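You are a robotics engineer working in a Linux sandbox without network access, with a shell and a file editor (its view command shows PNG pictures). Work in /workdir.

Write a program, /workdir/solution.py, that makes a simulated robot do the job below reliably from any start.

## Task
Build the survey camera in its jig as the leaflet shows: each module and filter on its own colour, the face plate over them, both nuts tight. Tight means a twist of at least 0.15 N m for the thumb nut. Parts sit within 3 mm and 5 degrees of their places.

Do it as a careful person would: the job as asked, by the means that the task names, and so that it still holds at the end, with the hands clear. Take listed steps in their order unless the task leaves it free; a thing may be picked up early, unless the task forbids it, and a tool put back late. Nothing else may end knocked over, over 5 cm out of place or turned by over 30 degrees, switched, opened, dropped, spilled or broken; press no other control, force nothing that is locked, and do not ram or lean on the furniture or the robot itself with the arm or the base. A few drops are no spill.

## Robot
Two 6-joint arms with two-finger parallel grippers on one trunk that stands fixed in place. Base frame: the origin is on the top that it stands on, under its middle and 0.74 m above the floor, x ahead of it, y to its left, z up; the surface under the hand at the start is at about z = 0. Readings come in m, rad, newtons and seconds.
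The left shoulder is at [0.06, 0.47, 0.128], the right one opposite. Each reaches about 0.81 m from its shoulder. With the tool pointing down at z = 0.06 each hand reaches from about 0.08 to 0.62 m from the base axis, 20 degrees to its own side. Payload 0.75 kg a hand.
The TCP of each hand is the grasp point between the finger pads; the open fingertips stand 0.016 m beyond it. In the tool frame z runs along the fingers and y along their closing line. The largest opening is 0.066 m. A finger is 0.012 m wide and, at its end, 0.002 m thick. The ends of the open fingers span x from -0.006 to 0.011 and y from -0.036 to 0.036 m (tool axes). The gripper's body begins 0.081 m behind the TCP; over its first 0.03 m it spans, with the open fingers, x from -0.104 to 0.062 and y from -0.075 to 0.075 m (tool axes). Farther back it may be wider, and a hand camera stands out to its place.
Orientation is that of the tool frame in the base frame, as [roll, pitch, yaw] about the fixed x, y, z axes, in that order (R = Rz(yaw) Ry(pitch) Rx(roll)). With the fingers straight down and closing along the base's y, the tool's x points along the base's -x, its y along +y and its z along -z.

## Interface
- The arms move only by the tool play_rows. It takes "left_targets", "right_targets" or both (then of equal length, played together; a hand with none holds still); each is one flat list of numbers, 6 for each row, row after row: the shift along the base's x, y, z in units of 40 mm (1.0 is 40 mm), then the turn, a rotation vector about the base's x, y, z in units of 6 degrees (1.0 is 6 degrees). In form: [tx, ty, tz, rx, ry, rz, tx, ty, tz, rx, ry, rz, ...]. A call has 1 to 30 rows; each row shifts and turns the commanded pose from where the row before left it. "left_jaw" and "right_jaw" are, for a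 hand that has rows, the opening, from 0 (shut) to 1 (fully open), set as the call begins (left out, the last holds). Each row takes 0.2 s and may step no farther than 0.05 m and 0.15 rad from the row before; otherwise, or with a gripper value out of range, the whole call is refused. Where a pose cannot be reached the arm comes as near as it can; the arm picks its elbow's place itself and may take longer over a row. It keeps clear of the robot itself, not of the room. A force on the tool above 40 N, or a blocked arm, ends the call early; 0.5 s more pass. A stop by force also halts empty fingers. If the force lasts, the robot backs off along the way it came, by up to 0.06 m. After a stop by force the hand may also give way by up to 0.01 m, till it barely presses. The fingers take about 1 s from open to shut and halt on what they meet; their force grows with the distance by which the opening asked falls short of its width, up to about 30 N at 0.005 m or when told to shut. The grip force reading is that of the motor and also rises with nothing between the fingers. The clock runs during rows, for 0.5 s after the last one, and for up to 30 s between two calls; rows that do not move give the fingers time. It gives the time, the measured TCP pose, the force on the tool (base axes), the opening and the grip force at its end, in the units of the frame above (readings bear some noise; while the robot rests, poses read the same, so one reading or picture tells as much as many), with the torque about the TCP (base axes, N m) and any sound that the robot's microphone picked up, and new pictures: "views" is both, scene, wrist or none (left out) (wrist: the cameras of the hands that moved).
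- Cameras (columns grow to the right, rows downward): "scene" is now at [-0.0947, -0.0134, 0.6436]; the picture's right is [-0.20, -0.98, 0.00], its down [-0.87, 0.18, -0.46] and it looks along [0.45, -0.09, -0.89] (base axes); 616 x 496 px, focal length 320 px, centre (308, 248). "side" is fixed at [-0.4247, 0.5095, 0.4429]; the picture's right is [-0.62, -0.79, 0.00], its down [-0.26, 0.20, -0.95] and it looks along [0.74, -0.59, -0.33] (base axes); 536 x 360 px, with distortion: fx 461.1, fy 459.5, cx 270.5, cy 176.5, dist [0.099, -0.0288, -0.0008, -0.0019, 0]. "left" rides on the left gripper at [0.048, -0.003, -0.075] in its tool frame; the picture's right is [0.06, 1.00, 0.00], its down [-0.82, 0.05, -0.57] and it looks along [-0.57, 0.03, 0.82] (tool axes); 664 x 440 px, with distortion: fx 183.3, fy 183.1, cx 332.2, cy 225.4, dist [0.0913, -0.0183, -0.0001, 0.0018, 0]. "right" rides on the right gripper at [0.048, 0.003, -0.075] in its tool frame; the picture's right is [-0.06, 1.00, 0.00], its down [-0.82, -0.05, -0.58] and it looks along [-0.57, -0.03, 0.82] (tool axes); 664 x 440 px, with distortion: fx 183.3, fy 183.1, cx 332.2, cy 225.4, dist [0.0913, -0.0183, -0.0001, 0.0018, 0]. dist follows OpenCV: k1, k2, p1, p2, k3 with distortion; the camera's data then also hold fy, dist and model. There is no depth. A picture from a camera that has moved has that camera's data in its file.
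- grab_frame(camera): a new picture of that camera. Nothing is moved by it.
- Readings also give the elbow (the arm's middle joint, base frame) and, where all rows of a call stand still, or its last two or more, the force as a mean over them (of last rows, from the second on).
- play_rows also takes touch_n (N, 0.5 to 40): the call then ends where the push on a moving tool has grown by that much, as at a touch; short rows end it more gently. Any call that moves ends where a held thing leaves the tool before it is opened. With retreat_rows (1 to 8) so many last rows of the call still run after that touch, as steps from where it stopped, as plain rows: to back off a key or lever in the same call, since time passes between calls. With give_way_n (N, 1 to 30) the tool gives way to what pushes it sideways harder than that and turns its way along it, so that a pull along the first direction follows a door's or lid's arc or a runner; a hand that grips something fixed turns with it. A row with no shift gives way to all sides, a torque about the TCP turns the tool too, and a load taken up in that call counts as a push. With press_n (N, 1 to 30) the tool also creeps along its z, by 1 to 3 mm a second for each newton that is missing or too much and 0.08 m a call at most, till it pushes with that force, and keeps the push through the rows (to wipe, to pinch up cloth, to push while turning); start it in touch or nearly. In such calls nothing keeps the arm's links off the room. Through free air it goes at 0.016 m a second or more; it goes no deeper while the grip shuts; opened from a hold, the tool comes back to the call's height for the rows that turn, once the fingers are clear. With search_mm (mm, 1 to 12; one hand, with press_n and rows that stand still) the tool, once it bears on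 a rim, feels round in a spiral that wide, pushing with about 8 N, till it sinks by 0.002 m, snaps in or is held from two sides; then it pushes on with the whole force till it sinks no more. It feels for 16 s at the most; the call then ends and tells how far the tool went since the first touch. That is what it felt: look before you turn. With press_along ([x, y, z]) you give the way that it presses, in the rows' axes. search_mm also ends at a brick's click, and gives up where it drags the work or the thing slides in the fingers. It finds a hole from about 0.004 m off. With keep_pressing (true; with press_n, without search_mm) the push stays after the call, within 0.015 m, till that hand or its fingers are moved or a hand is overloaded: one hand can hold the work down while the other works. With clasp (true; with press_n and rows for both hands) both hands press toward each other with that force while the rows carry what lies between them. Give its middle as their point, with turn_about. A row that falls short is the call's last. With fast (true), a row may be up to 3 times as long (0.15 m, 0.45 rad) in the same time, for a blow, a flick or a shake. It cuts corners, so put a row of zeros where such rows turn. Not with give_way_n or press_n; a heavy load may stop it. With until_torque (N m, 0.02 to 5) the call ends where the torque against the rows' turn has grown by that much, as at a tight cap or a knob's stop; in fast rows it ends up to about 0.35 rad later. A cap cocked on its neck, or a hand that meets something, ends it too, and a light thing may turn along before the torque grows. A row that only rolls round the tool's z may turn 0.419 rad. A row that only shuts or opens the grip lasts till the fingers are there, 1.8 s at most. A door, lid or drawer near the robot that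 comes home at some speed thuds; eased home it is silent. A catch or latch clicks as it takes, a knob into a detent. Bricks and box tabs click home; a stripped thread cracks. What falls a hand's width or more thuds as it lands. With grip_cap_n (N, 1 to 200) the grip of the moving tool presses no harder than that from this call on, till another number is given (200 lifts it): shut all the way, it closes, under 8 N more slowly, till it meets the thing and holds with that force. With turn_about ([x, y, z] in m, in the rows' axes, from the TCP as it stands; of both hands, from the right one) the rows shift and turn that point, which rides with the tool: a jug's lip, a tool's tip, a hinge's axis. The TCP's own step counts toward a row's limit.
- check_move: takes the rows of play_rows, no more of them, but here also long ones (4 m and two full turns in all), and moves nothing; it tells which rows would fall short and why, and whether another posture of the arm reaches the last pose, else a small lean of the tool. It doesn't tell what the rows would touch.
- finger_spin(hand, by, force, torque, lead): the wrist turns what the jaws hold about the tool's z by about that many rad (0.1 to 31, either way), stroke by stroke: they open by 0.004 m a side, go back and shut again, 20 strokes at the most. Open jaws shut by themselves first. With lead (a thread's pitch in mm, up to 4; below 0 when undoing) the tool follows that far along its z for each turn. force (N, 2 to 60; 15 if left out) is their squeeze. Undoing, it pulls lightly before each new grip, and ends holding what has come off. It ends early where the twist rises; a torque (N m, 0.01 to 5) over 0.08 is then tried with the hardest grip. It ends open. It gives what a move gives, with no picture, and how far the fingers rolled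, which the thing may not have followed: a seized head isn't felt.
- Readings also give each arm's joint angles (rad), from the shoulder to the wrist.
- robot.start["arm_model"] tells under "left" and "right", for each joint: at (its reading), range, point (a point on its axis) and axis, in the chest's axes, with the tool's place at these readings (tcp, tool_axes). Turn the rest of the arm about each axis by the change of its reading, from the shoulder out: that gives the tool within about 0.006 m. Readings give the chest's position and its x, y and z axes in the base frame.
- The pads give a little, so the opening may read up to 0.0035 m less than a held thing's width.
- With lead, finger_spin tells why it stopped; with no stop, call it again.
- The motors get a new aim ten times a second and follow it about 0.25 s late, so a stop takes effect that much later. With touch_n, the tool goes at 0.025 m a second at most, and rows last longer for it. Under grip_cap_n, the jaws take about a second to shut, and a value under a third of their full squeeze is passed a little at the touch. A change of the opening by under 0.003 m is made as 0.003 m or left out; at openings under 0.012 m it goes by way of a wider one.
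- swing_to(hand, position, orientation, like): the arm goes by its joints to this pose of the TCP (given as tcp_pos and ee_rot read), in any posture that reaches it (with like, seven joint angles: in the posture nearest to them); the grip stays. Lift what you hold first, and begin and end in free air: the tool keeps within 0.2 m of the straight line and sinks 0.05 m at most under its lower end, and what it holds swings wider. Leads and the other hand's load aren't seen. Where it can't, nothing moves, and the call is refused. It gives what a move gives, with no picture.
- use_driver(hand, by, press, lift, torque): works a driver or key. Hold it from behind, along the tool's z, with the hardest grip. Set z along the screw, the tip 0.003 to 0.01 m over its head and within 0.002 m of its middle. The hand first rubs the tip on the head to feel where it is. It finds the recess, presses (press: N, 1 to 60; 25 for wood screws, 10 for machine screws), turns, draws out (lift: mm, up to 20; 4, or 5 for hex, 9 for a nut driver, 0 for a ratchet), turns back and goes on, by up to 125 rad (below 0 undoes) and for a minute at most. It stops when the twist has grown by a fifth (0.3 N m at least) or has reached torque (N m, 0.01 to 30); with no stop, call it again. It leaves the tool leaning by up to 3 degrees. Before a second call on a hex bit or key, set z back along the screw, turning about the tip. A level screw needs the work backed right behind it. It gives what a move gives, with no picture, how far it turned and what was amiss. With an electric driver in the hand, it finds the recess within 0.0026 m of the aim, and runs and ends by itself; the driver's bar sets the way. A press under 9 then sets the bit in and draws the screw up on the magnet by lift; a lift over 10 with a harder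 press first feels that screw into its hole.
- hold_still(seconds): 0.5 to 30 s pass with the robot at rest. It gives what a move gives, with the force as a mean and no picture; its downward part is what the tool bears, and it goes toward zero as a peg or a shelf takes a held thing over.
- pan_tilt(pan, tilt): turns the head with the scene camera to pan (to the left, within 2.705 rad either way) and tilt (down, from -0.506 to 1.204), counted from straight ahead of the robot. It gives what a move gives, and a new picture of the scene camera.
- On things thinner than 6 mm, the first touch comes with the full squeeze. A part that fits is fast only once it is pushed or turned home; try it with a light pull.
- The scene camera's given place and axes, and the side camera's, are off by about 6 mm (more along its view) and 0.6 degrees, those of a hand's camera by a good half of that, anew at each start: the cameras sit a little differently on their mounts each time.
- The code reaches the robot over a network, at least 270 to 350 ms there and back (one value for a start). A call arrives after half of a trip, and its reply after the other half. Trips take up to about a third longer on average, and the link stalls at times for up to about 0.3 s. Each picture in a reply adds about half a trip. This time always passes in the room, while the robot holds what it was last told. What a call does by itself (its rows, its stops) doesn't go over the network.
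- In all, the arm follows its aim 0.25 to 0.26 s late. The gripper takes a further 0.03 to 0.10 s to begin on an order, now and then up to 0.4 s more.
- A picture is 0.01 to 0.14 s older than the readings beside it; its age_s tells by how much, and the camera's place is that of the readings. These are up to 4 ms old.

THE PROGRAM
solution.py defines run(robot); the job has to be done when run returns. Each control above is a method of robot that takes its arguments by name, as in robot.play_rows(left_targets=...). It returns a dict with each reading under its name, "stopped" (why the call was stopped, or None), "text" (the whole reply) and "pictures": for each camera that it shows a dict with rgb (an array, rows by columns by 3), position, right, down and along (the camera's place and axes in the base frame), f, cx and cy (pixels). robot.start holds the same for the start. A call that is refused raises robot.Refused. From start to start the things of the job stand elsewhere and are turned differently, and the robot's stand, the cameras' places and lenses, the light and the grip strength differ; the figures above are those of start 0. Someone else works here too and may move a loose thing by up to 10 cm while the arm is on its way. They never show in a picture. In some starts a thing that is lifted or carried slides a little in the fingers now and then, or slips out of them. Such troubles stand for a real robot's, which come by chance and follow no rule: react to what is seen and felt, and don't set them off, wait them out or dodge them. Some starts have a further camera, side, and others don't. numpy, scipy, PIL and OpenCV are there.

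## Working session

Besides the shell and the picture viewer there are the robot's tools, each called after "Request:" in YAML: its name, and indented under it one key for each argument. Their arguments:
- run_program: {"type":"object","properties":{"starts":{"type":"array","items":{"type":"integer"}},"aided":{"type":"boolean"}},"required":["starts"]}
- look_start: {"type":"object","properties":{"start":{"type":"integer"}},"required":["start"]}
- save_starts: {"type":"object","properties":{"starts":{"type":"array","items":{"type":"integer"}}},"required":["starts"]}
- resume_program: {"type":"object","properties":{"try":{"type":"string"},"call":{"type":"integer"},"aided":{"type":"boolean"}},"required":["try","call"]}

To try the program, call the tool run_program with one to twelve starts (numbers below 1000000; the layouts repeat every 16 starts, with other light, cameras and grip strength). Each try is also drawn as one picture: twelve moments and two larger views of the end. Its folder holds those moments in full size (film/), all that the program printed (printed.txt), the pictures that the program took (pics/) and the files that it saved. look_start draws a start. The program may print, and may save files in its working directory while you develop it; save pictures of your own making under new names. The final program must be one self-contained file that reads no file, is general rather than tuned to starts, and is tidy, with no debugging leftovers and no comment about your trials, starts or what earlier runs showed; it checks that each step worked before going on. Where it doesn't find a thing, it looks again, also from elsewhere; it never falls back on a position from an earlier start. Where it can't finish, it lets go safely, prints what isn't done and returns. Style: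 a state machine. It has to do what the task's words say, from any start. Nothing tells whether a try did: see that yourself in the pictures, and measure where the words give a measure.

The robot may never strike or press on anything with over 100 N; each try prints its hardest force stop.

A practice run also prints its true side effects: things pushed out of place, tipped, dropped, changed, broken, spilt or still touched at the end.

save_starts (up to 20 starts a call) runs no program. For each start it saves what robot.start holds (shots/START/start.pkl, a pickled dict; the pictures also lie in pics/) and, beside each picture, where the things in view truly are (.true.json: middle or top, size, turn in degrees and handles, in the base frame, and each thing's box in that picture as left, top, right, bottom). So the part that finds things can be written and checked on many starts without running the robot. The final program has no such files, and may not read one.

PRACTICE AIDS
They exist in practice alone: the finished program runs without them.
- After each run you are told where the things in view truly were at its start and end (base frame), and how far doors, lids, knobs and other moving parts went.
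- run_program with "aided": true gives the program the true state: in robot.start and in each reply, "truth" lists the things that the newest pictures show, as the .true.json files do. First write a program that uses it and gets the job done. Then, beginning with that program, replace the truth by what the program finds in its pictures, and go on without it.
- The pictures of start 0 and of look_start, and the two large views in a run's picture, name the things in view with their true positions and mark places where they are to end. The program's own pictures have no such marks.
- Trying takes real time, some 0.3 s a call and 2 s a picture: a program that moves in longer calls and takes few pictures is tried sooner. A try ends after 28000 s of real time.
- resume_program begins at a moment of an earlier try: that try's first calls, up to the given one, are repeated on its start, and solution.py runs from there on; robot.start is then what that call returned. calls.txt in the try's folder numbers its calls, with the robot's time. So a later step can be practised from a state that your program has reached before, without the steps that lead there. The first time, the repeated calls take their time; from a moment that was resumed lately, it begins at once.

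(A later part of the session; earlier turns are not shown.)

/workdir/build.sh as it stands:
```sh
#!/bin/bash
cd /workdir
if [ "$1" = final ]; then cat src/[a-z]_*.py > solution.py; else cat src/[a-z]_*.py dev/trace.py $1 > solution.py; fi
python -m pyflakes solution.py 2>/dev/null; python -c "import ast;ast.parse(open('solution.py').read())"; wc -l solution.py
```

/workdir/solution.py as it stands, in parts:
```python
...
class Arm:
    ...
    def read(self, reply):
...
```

```bash
cd /workdir && ./build.sh final && wc -l solution.py && python -c "import ast;ast.parse(open('solution.py').read())" && grep -n -i -E "truth|open\(|pickle|trace|start [0-9]|run [0-9]" solution.py | head; sed -n 1,700p solution.py
```

```text
1951 solution.py
1951 solution.py
"""Builds the survey camera in its jig: four modules, four filters, the face plate, two thumb nuts.

The head camera finds the things roughly. Each arm then measures its own errors against the housing,
and from there on all poses come from fitting the edges of simple shapes to the hand cameras' pictures.
The class Job at the end is the state machine:

    begin -> survey -> calibrate -> choose -> approach -> grasp -> carry -> ... -> choose -> finish
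    module, filter, plate:  carry -> seat -> inspect
    nut:                    carry -> start_thread -> regrip <-> screw, tighten
    on trouble:             back_off, go_back, put_down, search -> examine -> retrieve, recover, give_up
"""
import itertools
from collections import Counter, namedtuple

import cv2
import numpy as np
from scipy import ndimage
from scipy.spatial.transform import Rotation

# ----------------------------------------------------------------------------- geometry

MM = 0.001
DEG = np.pi / 180
X, Y, Z = np.eye(3)


def turn(vector):
    """Rotation matrix of a rotation vector."""
    return cv2.Rodrigues(np.asarray(vector, float))[0]


def turn_of(matrix):
    """Rotation vector of a rotation matrix."""
    return Rotation.from_matrix(matrix).as_rotvec()


def unit(vector):
    vector = np.asarray(vector, float)
    return vector / np.maximum(np.linalg.norm(vector, axis=-1, keepdims=True), 1e-12)


def square_up(matrix):
    u, _, vt = np.linalg.svd(np.asarray(matrix, float))
    return u @ vt


def wrap(angle, period=2 * np.pi):
    return (angle + period / 2) % period - period / 2


class Pose:
    """A rigid transform: position p and rotation matrix R."""

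    def __init__(self, p=(0, 0, 0), R=np.eye(3)):
        self.p, self.R = np.array(p, float), np.array(R, float)

    @staticmethod
    def flat(x, y, z=0.0, yaw=0.0):
        return Pose((x, y, z), turn(Z * yaw))

    def __matmul__(self, other):
        if isinstance(other, Pose):
            return Pose(self.p + self.R @ other.p, self.R @ other.R)
        return np.asarray(other, float) @ self.R.T + self.p

    @property
    def inv(self):
        return Pose(-self.R.T @ self.p, self.R.T)

    @property
    def yaw(self):
        return np.arctan2(self.R[1, 0], self.R[0, 0])

    @property
    def lean(self):
        return np.arccos(np.clip(self.R[2, 2], -1, 1))

    def moved(self, shift):
        return Pose(self.p + shift, self.R)

    def nudged(self, twist):
        """Shifted and turned about its own origin, by a twist in the outer axes."""
        return Pose(self.p + twist[:3], turn(twist[3:]) @ self.R)

    def twist_to(self, other):
        return np.r_[other.p - self.p, turn_of(other.R @ self.R.T)]


# ----------------------------------------------------------------------------- shapes

# An upright cylinder or box. Three paints are special: "hole" is cut out of the other solids of its
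# shape, "line" is only a thin dark outline, and "skip" hides things but has no edges of its own.
Solid = namedtuple("Solid", "round x y hx hy z0 z1 paint")
FILM = 0.02 * MM


def disc(paint, diameter, z0, z1, x=0.0, y=0.0):
    return Solid(True, x, y, diameter / 2, diameter / 2, z0, z1, paint)


def block(paint, sx, sy, z0, z1, x=0.0, y=0.0):
    return Solid(False, x, y, sx / 2, sy / 2, z0, z1, paint)


def span_inside(solid, eye, rays):
    """Where rays from eye enter and leave a solid (enter > leave for a miss)."""
    rays = np.where(np.abs(rays) < 1e-12, 1e-12, rays)
    origin = eye - (solid.x, solid.y, 0)
    a = (np.array([-solid.hx, -solid.hy, solid.z0]) - origin) / rays
    b = (np.array([solid.hx, solid.hy, solid.z1]) - origin) / rays
    enter, leave = np.minimum(a, b).max(-1), np.maximum(a, b).min(-1)
    if solid.round:
        square = rays[..., 0] ** 2 + rays[..., 1] ** 2
        middle = -(rays[..., :2] @ origin[:2]) / square
        half = middle ** 2 - (origin[:2] @ origin[:2] - solid.hx ** 2) / square
        root = np.sqrt(np.maximum(half, 0))
        enter = np.maximum(enter, middle - root)
        leave = np.where(half > 0, np.minimum(leave, middle + root), -np.inf)
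    return enter, leave


def distance(solid, points):
    """How far points lie from a solid; below zero inside it."""
    across = np.abs(points[:, :2] - (solid.x, solid.y))
    gaps = [np.hypot(*across.T) - solid.hx] if solid.round else list((across - (solid.hx, solid.hy)).T)
    gaps = np.array(gaps + [np.maximum(solid.z0 - points[:, 2], points[:, 2] - solid.z1)])
    return np.linalg.norm(np.maximum(gaps, 0), axis=0) + np.minimum(gaps.max(0), 0)


def cast(scene, eye, rays):
    """Distance and paint of the first thing on each ray; scene is a list of (shape, pose)."""
    depth = np.full(rays.shape[:-1], np.inf)
    paint = np.full(rays.shape[:-1], "", dtype="U8")
    for shape, pose in scene:
        own_eye, own_rays = pose.inv @ eye, rays @ pose.R
        holes = [span_inside(s, own_eye, own_rays) for s in shape if s.paint == "hole"]
        for solid in shape:
            if solid.paint in ("hole", "line"):
                continue
            enter, leave = span_inside(solid, own_eye, own_rays)
            for hole_in, hole_out in holes:
                enter = np.where((hole_in <= enter) & (enter < hole_out), hole_out, enter)
            hit = (enter < leave) & (enter > 0) & (enter < depth)
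            depth[hit], paint[hit] = enter[hit], solid.paint
    return depth, paint


def wire(shape, eye, step):
    """Points and tangents along all lines of a shape that may show as edges from eye."""
    points, tangents = [np.zeros((0, 3))], [np.zeros((0, 3))]

    def line(a, b):
        a, b = np.array(a), np.array(b)
        length = np.linalg.norm(b - a)
        margin = min(1.5 * MM, length / 4) / length
        share = np.linspace(margin, 1 - margin, max(2, int(length / step)))[:, None]
        points.append(a + (b - a) * share)
        tangents.append(np.tile((b - a) / length, (len(share), 1)))

    for s in shape:
        tall = s.z1 - s.z0 > 0.5 * MM
        levels = (s.z0, s.z1) if tall else (s.z1,)
        if s.round:
            angle = np.linspace(0, 2 * np.pi, max(8, int(2 * np.pi * s.hx / step)), endpoint=False)
            ring = np.c_[np.cos(angle), np.sin(angle), 0 * angle]
            for z in levels:
                points.append(ring * s.hx + (s.x, s.y, z))
                tangents.append(np.cross(Z, ring))
            off = eye[:2] - (s.x, s.y)
            spread = np.arccos(min(1.0, s.hx / max(np.linalg.norm(off), 1e-9)))
            sides = np.arctan2(off[1], off[0]) + np.array([-spread, spread])
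            posts = np.c_[s.x + s.hx * np.cos(sides), s.y + s.hx * np.sin(sides)]
        else:
            posts = np.array([(s.x + i * s.hx, s.y + j * s.hy) for i, j in ((1, 1), (-1, 1), (-1, -1), (1, -1))])
            for z in levels:
                for a, b in zip(posts, np.roll(posts, 1, 0)):
                    line((*a, z), (*b, z))
        if s.z1 - s.z0 > 4 * MM:
            for post in posts:
                line((*post, s.z0), (*post, s.z1))
    return np.vstack(points), np.vstack(tangents)


# ----------------------------------------------------------------------------- the things of the job

COLOURS = ("red", "green", "blue", "purple")
CORNERS = ((1, 1), (1, -1), (-1, 1), (-1, -1))
PITCH = 25 * MM            # pockets lie this far from the housing's middle, along both axes
STUD = 68 * MM             # and the studs this far along its y
RIM = 28.5 * MM            # heights above the table
FLOOR = 16 * MM
POST_TOP = 45.6 * MM
STUD_TOP = 55 * MM
BODY = 26 * MM             # height of a module without its lens barrel
BARREL_TOP = 36.8 * MM
SHEET = 2.8 * MM           # thickness of the face plate
SEAT = FLOOR + 0.5 * MM    # underside of a seated module
LEAFLET_WIDTH = 0.42
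LEAFLET_LEAN = 20 * DEG
LEAFLET = [block("skip", 0.15, LEAFLET_WIDTH, 0, 0.285, 0.075)]
JIG = [block("white", 136 * MM, 178 * MM, 0, 8 * MM),
       *(block("skip", 34 * MM, 34 * MM, 8 * MM, 18 * MM, i * 42 * MM, j * 42 * MM) for i, j in CORNERS)]
MAST = [disc("skip", 0.1, 0, 0.02), disc("skip", 0.07, 0, 0.7)]
ARM_BASE = [disc("skip", 0.19, 0, 0.17)]
TABLE = [block("skip", 2, 2, -0.1, 0)]


def housing_shape(frames):
    shape = [block("white", 100 * MM, 100 * MM, 8 * MM, RIM)]
    for (i, j), colour in zip(CORNERS, frames):
        shape.append(block(colour, 39.85 * MM, 39.85 * MM, RIM, RIM + FILM, i * PITCH, j * PITCH))
        shape.append(block("hole", 31.3 * MM, 31.3 * MM, FLOOR, RIM + 2 * FILM, i * PITCH, j * PITCH))
    for side in (-1, 1):
        shape.append(disc("white", 14 * MM, 8 * MM, POST_TOP, 0, side * STUD))
        shape.append(disc("skip", 5 * MM, POST_TOP, STUD_TOP, 0, side * STUD))
    return shape


def module_shape(colour):
    screws = [disc("white", 3 * MM, BODY, BODY + FILM, i * 11.95 * MM, j * 11.95 * MM) for i, j in CORNERS]
    return [block(colour, 29.2 * MM, 29.2 * MM, 0, BODY), disc("black", 15.6 * MM, BODY, BARREL_TOP), *screws]


def filter_shape(colour):
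    return [disc(colour, 28.7 * MM, 0, 2 * MM), disc(colour, 21.85 * MM, 2 * MM, 15.7 * MM),
            disc(colour, 17.9 * MM, 15.7 * MM, 18.3 * MM), disc("line", 15.85 * MM, 18.3 * MM, 18.3 * MM)]


def plate_shape(paint="black"):
    shape = [block(paint, 156 * MM, 92.3 * MM, 0, SHEET), block(paint, 14 * MM, 14 * MM, SHEET, 25 * MM),
             disc("red", 10.8 * MM, 25 * MM, 25 * MM + FILM)]
    shape += [disc("hole", 23.65 * MM, -FILM, SHEET + FILM, i * PITCH, j * PITCH) for i, j in CORNERS]
    return shape + [disc("hole", 5.6 * MM, -FILM, SHEET + FILM, i * STUD, 0) for i in (-1, 1)]


def nut_shape(paint="gold"):
    """Only its top has a colour of its own; the sides mirror what is around."""
    return [disc(paint, 23.3 * MM, 20.7 * MM, 21.1 * MM), disc("skip", 23.2 * MM, 9.3 * MM, 20.7 * MM),
            disc("skip", 14 * MM, 0, 9.3 * MM), disc("black", 5.1 * MM, -FILM, 0),
            disc("black", 5.1 * MM, 21.1 * MM, 21.1 * MM + FILM)]


# width: what the jaws read on it; opening, release: the jaws before taking it and after letting it go;
# tips: the fingertips' height over its underside; pad: the point of the tool that is put on its axis;
# top: where the gripped stretch ends; period: the turn after which it looks the same (small if round);
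# entry: how far above its seat it first meets the work; sunk: below this the work leads it home;
# waist: the height on its axis at which it is taken when it has fallen.
Kind = namedtuple("Kind", "name shape width opening release tips pad top period entry sunk waist")
PAD = (3.3 * MM, 0, 11 * MM)
MODULE = Kind("camera module", module_shape, width=28.7 * MM, opening=47 * MM, release=38 * MM, tips=8 * MM, pad=PAD,
              top=BODY, period=90 * DEG, entry=RIM - SEAT, sunk=9 * MM, waist=14 * MM)
FILTER = Kind("lens filter", filter_shape, width=20.7 * MM, opening=42 * MM, release=32 * MM, tips=5 * MM, pad=PAD,
              top=15.7 * MM, period=15 * DEG, entry=BARREL_TOP - BODY, sunk=6 * MM, waist=10.5 * MM)
PLATE = Kind("face plate", plate_shape, width=15 * MM, opening=34 * MM, release=24 * MM, tips=6 * MM, pad=PAD,
             top=25 * MM, period=180 * DEG, entry=15.5 * MM, sunk=5.5 * MM, waist=15 * MM)
NUT = Kind("thumb nut", nut_shape, width=22.5 * MM, opening=41 * MM, release=32 * MM, tips=3 * MM,
           pad=(0.5 * MM, 0, 4 * MM), top=21.2 * MM, period=15 * DEG, entry=0, sunk=0, waist=15 * MM)


def finger_shape(opening):
    """The two fingers in the tool frame, a little generous; edges that they hide are left out."""
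    shape = []
    for back in np.arange(0, 64, 8) * MM:
        far = back + 8 * MM
        x0, x1 = -2.5 * MM - 0.36 * far, 9.7 * MM + 0.2 * far
        y0, y1 = opening / 2 - 0.5 * MM + 0.09 * back, opening / 2 + 3 * MM + 0.5 * far
        for side in (-1, 1):
            shape.append(block("skip", x1 - x0, y1 - y0, 16 * MM - far, 16.5 * MM - back, (x0 + x1) / 2, side * (y0 + y1) / 2))
    return shape


def hand_points(opening):
    """Points on the outside of the fingers, and on that of the gripper's body, in the tool frame."""
    fingers = [(x, side * y, 16 * MM - back)
               for back in np.array([0, 4, 8, 13, 19, 26, 35, 45, 60, 78]) * MM for side in (-1, 1)
               for x in np.linspace(-1.5 * MM - 0.35 * back, 8.7 * MM + 0.2 * back, 3)
               for y in (opening / 2 + 0.1 * back, opening / 2 + 2.5 * MM + 0.5 * min(back, 0.06))]
    body = [(x, y, z) for z in (-0.081, -0.111, -0.15) for x in np.linspace(-0.104, 0.062, 7) for y in np.linspace(-0.075, 0.075, 7)]
    camera = [(x, y, -0.062) for x in (0.034, 0.064) for y in (-0.016, 0.016)]
    return np.array(fingers), np.array(body + camera)


def clearance(points, scene):
    """How far points stay from a list of (shape, pose); below zero where they are inside."""
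    least = 1.0
    for shape, pose in scene:
        own = pose.inv @ points
        apart = np.min([distance(s, own) for s in shape if s.paint != "hole" and s.z1 - s.z0 > 2 * FILM], 0)
        least = min(least, np.max([apart] + [-distance(s, own) for s in shape if s.paint == "hole"], 0).min())
    return least

# ----------------------------------------------------------------------------- pictures and edge fitting

def log_colour(rgb):
    return np.log(np.asarray(rgb, np.float32) + 12)


def chroma(rgb):
    """Colour apart from brightness, as a complex number."""
    r, g, b = np.moveaxis(log_colour(rgb), -1, 0)
    return (2 * r - g - b) / 6 ** 0.5 + 1j * (g - b) / 2 ** 0.5


HUES = {"red": 0, "gold": 48, "green": 132, "blue": 212, "purple": 277}
NEUTRAL = ("", "white", "skip")


def likeness(rgb, paint):
    """How strongly colours speak for a paint; about 0 for neutral ones."""
    if paint in HUES:
        own = chroma(rgb) * np.exp(-1j * HUES[paint] * DEG)
        return np.clip(own.real - 0.8 * np.abs(own.imag), -0.1, 1.1)
    if paint == "black":
        return np.clip(0.6 * (np.log(200) - log_colour(rgb).max(-1)) - 0.6 * np.abs(chroma(rgb)), -0.3, 1.2)
    return np.zeros(np.shape(rgb)[:-1])


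def gilded(rgb):
    """Brass that mirrors a lamp shows white; gives such colours their gold back."""
    glare = np.clip((rgb[..., :2].min(-1, keepdims=True) - 170) / 70, 0, 1)
    return rgb * (1 - glare * (0, 0.2, 0.6))


class View:
    """A picture, its lens, and the pose of its camera (x right, y down, z along)."""

    def __init__(self, picture, pose=None):
        self.rgb = np.asarray(picture["rgb"], np.float32)
        self.focal = np.array([picture["f"], picture.get("fy") or picture["f"]], float)
        self.centre = np.array([picture["cx"], picture["cy"]], float) - 0.5
        self.dist = np.zeros(5) if picture.get("dist") is None else np.array(picture["dist"], float)
        axes = np.array([picture["right"], picture["down"], picture["along"]], float).T
        self.pose = pose or Pose(picture["position"], square_up(axes))

    def _bend(self, x, y):
        k1, k2, p1, p2, k3 = self.dist
        r2 = np.minimum(x * x + y * y, 4.5)
        gain = 1 + r2 * (k1 + r2 * (k2 + r2 * k3))
< truncated lines 341-454 >
...      edges = Edges(*(field[::max(1, len(edges.points) // 90)] for field in edges))
        thin = edges.behind == "line"
        pixels = view.pixel((turned @ edges.points)[:, None] + shifts)
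        drop = np.zeros(pixels.shape[:2])
        for paint in (set(edges.behind) | set(edges.ahead)) - {"line"}:
            if paint not in maps:
                maps[paint] = likeness(gilded(soft) if paint == "gold" else soft, paint)
            for side, sign in ((edges.behind, 1), (edges.ahead, -1)):
                rows = side == paint
                across = 2.0 * edges.normals[rows, None]
                drop[rows] += sign * (sample(maps[paint], pixels[rows] - across) - sample(maps[paint], pixels[rows] + across))
        if thin.any():
            across = 2.0 * edges.normals[thin, None]
            left, middle, right = (sample(shade, pixels[thin] + k * across) for k in (-1, 0, 1))
            drop[thin] = 2 * (np.minimum(left, right) - middle)
        score = np.tanh(drop / 0.3).mean(0)
        if score.max() > best[0]:
            best = (score.max(), turned.moved(shifts[score.argmax()]))
    return best[1], best[0]


def fit(view, shape, pose, spread, others=(), prior=None, reaches=(4, 2.5, 1.5, 1.5), step=1.5 * MM):
    """Moves a shape (or given edges) onto a picture. spread says how far it may lie from prior.

    Blur and light let painted areas and thin rings seem a little larger or smaller than they are;
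    these two swells are further unknowns.
    """
    prior = prior or pose
    spread = np.asarray(spread, float)
    firmness = np.diag(np.r_[np.zeros(6), SWELLS ** -2])
    firmness[:6, :6] = np.diag(spread ** -2.0) if spread.ndim == 1 else np.linalg.inv(spread)
    swells = np.zeros(2)
    for reach in reaches:
        edges = shape if isinstance(shape, Edges) else visible_edges(view, shape, pose, others, step)
        if len(edges.points) < 6:
            return Fit(pose, 0.0, 0, np.zeros((6, 6)))
        seen, found = find_edges(view, edges, pose, reach)
        outward = np.c_[np.isin(edges.ahead, NEUTRAL) * 1.0 - np.isin(edges.behind, NEUTRAL), edges.behind == "line"]
        noise = 0.15 * max(1.0, found.sum() / 25) ** 0.5

        def miss(candidate):
            return np.sum((view.pixel(candidate @ edges.points) - seen) * edges.normals, 1) + outward @ swells

        error = miss(pose)
        slopes = np.column_stack([(miss(pose.nudged(d * 1e-5)) - error) / 1e-5 for d in np.eye(6)] + [outward])
        change = np.zeros(8)
        for scale in np.linspace(reach / 2, max(reach / 5, 0.3), 5):
            weight = found / (1 + ((error + slopes @ change) / scale) ** 2) ** 1.5 / noise ** 2
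            information = slopes.T @ (slopes * weight[:, None])
            pull = firmness @ np.r_[pose.twist_to(prior), -swells] - slopes.T @ (weight * error)
            change = np.linalg.solve(information + firmness, pull)
        pose, swells = pose.nudged(change[:6]), swells + change[6:]
    count = int(np.sum(found & (np.abs(miss(pose)) < 0.7)))
    cross = information[:6, 6:]
    return Fit(pose, count / len(found), count, information[:6, :6] - cross @ np.linalg.solve((information + firmness)[6:, 6:], cross.T))

# ----------------------------------------------------------------------------- finding things on the table

CELL = 3 * MM
GROUND = np.stack(np.meshgrid(np.arange(-0.09, 0.78, CELL), np.arange(-0.69, 0.69, CELL), indexing="ij"), -1)
TINTED = 0.16
Patch = namedtuple("Patch", "place area dark")


def within_work(place):
    return (place[..., 0] > -0.06) & (place[..., 0] < 0.6) & (np.abs(place[..., 1]) < 0.66)


def footprint(solids, spots):
    """Which of some places (x, y) lie over a list of solids."""
    inside = np.zeros(spots.shape[:-1], bool)
    for s in solids:
        across = np.abs(spots - (s.x, s.y))
        inside |= np.linalg.norm(across, axis=-1) < s.hx if s.round else np.all(across < (s.hx, s.hy), -1)
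    return inside


class Survey:
    """A picture of the table, searched for the things of the job."""

    def __init__(self, view, hidden=()):
        self.view = view
        height, width = view.rgb.shape[:2]
        self.pixels = np.stack(np.meshgrid(np.arange(width), np.arange(height)), -1).astype(float)
        self.rays = view.ray(self.pixels)
        self.spots = view.pose.p + self.rays * ((0.012 - view.pose.p[2]) / np.minimum(self.rays[..., 2:], -1e-3))
        self.open = cast(hidden, view.pose.p, self.rays)[0] == np.inf
        near = self.open & (np.abs(self.spots[..., 0] - 0.27) < 0.25) & (np.abs(self.spots[..., 1]) < 0.6)
        self.soft = cv2.GaussianBlur(view.rgb, (0, 0), 0.7)
        self.table = np.median(self.soft[near], 0) if near.any() else np.full(3, 128.0)
        self.strange = np.clip(np.abs(chroma(self.soft) - chroma(self.table)) / max(0.2, 0.7 * abs(chroma(self.table))), 0, 1)

    def from_above(self, image, z, unseen):
        pixels = self.view.pixel(np.dstack([GROUND, np.full(GROUND.shape[:2], z)]))
        known = self.view.shows(pixels) & (sample(self.open.astype(float), pixels) > 0.5)
        return np.where(known, sample(image, pixels), unseen).astype(np.float32)

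    def outline(self, zones, z, yaws, allowed):
        """The flat pose at which weighted zones (weight, solids, cut-outs) best sort things from table."""
        plan = self.from_above(self.strange, z, 0.5)
        half = int(max(np.hypot(abs(s.x) + s.hx, abs(s.y) + s.hy) for _, solids, _ in zones for s in solids) / CELL) + 1
        grid = np.stack(np.meshgrid(*[np.arange(-half, half + 1) * CELL] * 2, indexing="ij"), -1)
        best = (None, -1.0)
        for yaw in yaws:
            own = grid @ turn(Z * yaw)[:2, :2]
            masks = [(weight, footprint(solids, own) & ~footprint(cuts, own)) for weight, solids, cuts in zones]
            kernel = sum(weight * mask / mask.sum() for weight, mask in masks).astype(np.float32)
            score = np.where(allowed, cv2.filter2D(plan, -1, kernel, borderType=cv2.BORDER_REPLICATE), -1)
            if score.max() > best[1]:
                best = (Pose.flat(*GROUND.reshape(-1, 2)[score.argmax()], 0, yaw), score.max())
        return best

    def leaflet(self):
        """The middle of the leaflet's foot, with x pointing behind it; or None."""
        sheet = [block("", 0.05, LEAFLET_WIDTH, 0, 0, 0.025)]
        front = [block("", 0.03, LEAFLET_WIDTH, 0, 0, -0.015)]
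        beside = [block("", 0.03, 0.04, 0, 0, 0.015, side * (LEAFLET_WIDTH / 2 + 0.03)) for side in (-1, 1)]
        pose, score = self.outline([(1, sheet, []), (-0.7, front, []), (-0.3, beside, [])], 0,
                                   np.arange(-45, 46, 3) * DEG, GROUND[..., 0] > 0.3)
        return pose if score > 0.6 else None

    def housing(self):
        """The housing's pose and the colours of its frames, or None."""
        base = JIG[:1]
        around = [block("", 2 * base[0].hx + 0.04, 2 * base[0].hy + 0.04, 0, 0)]
        jig, score = self.outline([(1, base, []), (-1, around, base)], base[0].z1, np.arange(-90, 90, 3) * DEG,
                                  (np.abs(GROUND[..., 0] - 0.3) < 0.2) & (np.abs(GROUND[..., 1]) < 0.35))
        if score < 0.45:
            return None
        along = np.linspace(-1, 1, 9)
        square = 17.8 * MM * np.array([(t, s) for t in along for s in (-1, 1)] + [(s, t) for t in along for s in (-1, 1)])
        frames = np.array([np.c_[square + PITCH * np.array(corner), np.full(len(square), RIM)] for corner in CORNERS])
        steps = np.arange(-14, 14.1, 1.0) * MM
        shifts = np.stack(np.meshgrid(steps, steps, [0], indexing="ij"), -1).reshape(-1, 3)
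        best = (-np.inf,)
        for yaw in np.arange(-6, 6.1, 1.0) * DEG:
            pose = Pose(jig.p, turn(Z * yaw) @ jig.R)
            tints = chroma(self.view.colour(self.view.pixel((pose @ frames)[:, :, None] + shifts))).mean(1)
            tints -= tints.mean(0)
            for order in itertools.permutations(COLOURS):
                score = sum((tint * np.exp(-1j * HUES[colour] * DEG)).real for tint, colour in zip(tints, order))
                if score.max() > best[0]:
                    best = (score.max(), pose.moved(shifts[score.argmax()]), order)
        return best[1:] if best[0] > 0.25 else None

    def plate(self, allowed):
        """The face plate's pose, or None."""
        sheet, holes = plate_shape()[:1], [s for s in plate_shape() if s.paint == "hole" and s.hx > 5 * MM]
        around = [block("", 2 * sheet[0].hx + 0.03, 2 * sheet[0].hy + 0.03, 0, 0)]
        cores = [s._replace(hx=0.6 * s.hx) for s in holes]
        pose, score = self.outline([(1, sheet, holes), (-0.55, around, sheet), (-0.45, cores, [])], SHEET,
                                   np.arange(-90, 90, 4) * DEG, allowed)
        return pose if score > 0.55 else None

    def tint(self, paint):
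        """How much more of a paint each pixel shows than the table does."""
        if paint == "gold":
            return likeness(self.soft * (self.table.mean() / self.table) ** 0.3, paint)
        return likeness(self.soft, paint) - max(likeness(self.table, paint), 0)

    def patches(self, paint, known):
        """The small patches of a paint that lie on the table, those on known things left out."""
        value = self.tint(paint)
        labels = ndimage.label((value > TINTED) & self.open)[0]
        found = []
        for index, box in enumerate(ndimage.find_objects(labels), 1):
            box = tuple(slice(max(side.start - 6, 0), side.stop + 6) for side in box)
            own = labels[box] == index
            if not 4 <= own.sum() <= 5000:
                continue
            own[own] = cast(known, self.view.pose.p, self.rays[box][own])[0] == np.inf
            own &= value[box] > 0.45 * value[box][own].max(initial=0)
            if own.sum() < 4:
                continue
            place = self.spots[box][own].mean(0)
            seen = self.view.pose.inv @ place
            area = own.sum() * seen[2] ** 3 / np.linalg.norm(seen) / self.view.focal.prod()
            close = ndimage.binary_dilation(own, iterations=3)
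            around = ndimage.binary_dilation(own, iterations=6) & ~close
            free = self.strange[box][around][cast(known, self.view.pose.p, self.rays[box][around])[0] == np.inf]
            if within_work(place) and area < 2500 * MM ** 2 and np.sum(free < 0.6) > max(0.62 * len(free), 0.35 * around.sum()):
                dark = np.percentile(self.soft[box][close].max(-1), 2) / np.median(self.soft[box][around].max(-1))
                found.append(Patch(place * (1, 1, 0), area, dark))
        merged = []
        for patch in sorted(found, key=lambda patch: -patch.area):
            twin = next((k for k, other in enumerate(merged) if np.linalg.norm(other.place - patch.place) < 28 * MM), None)
            if twin is None:
                merged.append(patch)
            else:
                merged[twin] = merged[twin]._replace(area=merged[twin].area + patch.area)
        return [patch for patch in merged if patch.area > 120 * MM ** 2]


class Hunt:
    """Pictures of one place from several sides, searched for a part that may lie any way up, even on other things."""

    def __init__(self, surveys, kind, paint, known):
        self.surveys, self.kind, self.known = surveys, kind, known
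        self.shape = [s._replace(paint=paint) if s.paint == "skip" else s for s in kind.shape(paint)]
        self.points = wire(self.shape, Z, 5 * MM)[0]
        marked = [s for s in self.shape if s.paint in HUES]
        self.mark = marked[0]                    # the coloured piece by which the part is found, and the middle of its colour
        self.heart = Z * np.average([(s.z0 + s.z1) / 2 for s in marked], weights=[s.hx ** 2 * (s.z1 - s.z0) for s in marked])
        self.windows = self.supports = None

    def locate(self, near, radius):
        """The place at which the pictures show most of the part's colour where no known thing has it, and how much."""
        across, up = np.arange(-radius, radius, 3 * MM), np.arange(6, 90, 3) * MM
        grid = np.stack(np.meshgrid(near[0] + across, near[1] + across, up), -1).reshape(-1, 3)
        votes = []
        for survey in self.surveys:
            tinted = (survey.tint(self.mark.paint) > TINTED) & survey.open
            explained = np.zeros_like(tinted)
            explained[tinted] = np.isin(cast(self.known, survey.view.pose.p, survey.rays[tinted])[1], (self.mark.paint, "skip"))
            fresh = tinted & ~ndimage.binary_dilation(explained, iterations=3)
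            pixels = survey.view.pixel(grid)
            blur = 0.4 * self.mark.hx * survey.view.focal[0] / np.linalg.norm(near - survey.view.pose.p)
            votes.append(sample(ndimage.gaussian_filter(fresh * 1.0, blur), pixels) * survey.view.shows(pixels))
        votes = np.mean(np.sqrt(votes), 0) ** 2 * (1 - grid[:, 2])
        best = (votes >= 0.85 * votes.max()) & (np.linalg.norm(grid - grid[votes.argmax()], axis=1) < 20 * MM)
        return grid[best].mean(0), votes.max()

    def focus(self, centre):
        """Keeps, of each picture, rays round a place, and what each paint would gain on them over the known things."""
        radius = np.linalg.norm(self.points - self.heart, axis=1).max() + 10 * MM
        steps = np.linspace(-radius, radius, 44)
        self.supports = [(TABLE, Pose())] + [thing for thing in self.known if clearance(centre[None], [thing]) < radius]
        self.windows = []
        for survey in self.surveys:
            eye, sight = survey.view.pose.p, unit(centre - survey.view.pose.p)
            right = unit(np.cross(sight, survey.view.pose.R[:, 1]))
            rays = unit(centre - eye + steps[:, None, None] * right + steps[:, None] * np.cross(sight, right)).reshape(-1, 3)
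            pixels = survey.view.pixel(eye + rays)
            depth, paints = cast(self.known, eye, rays)
            light = survey.view.colour(pixels).sum(-1)
            glare = (paints == "") & (light > 1.3 * np.median(light))
            counts = (paints != "skip") & ~glare & survey.view.shows(pixels) & (sample(survey.open * 1.0, pixels) > 0.9)
            tints = {paint: sample(survey.tint(paint), pixels) for paint in {s.paint for s in self.shape} & {"black", *HUES}}
            levels = {paint: 0.2 if paint in HUES else max(TINTED, 0.4 * np.percentile(tints[paint] * counts, 99)) for paint in tints}
            values = {paint: np.clip(tints[paint] / levels[paint] - 1, -1, 1) for paint in tints}
            before = sum(value * (paints == paint) for paint, value in values.items())
            self.windows.append((eye, rays, depth, {paint: (value - before) * counts for paint, value in values.items()}))

    def merit(self, pose):
        """How well the part at a pose explains the pictures, and rests on something; and how much of it would show."""
        gain = area = 0
        for eye, rays, behind, gains in self.windows:
            depth, paints = cast([(self.shape, pose)], eye, rays)
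            for paint, values in gains.items():
```

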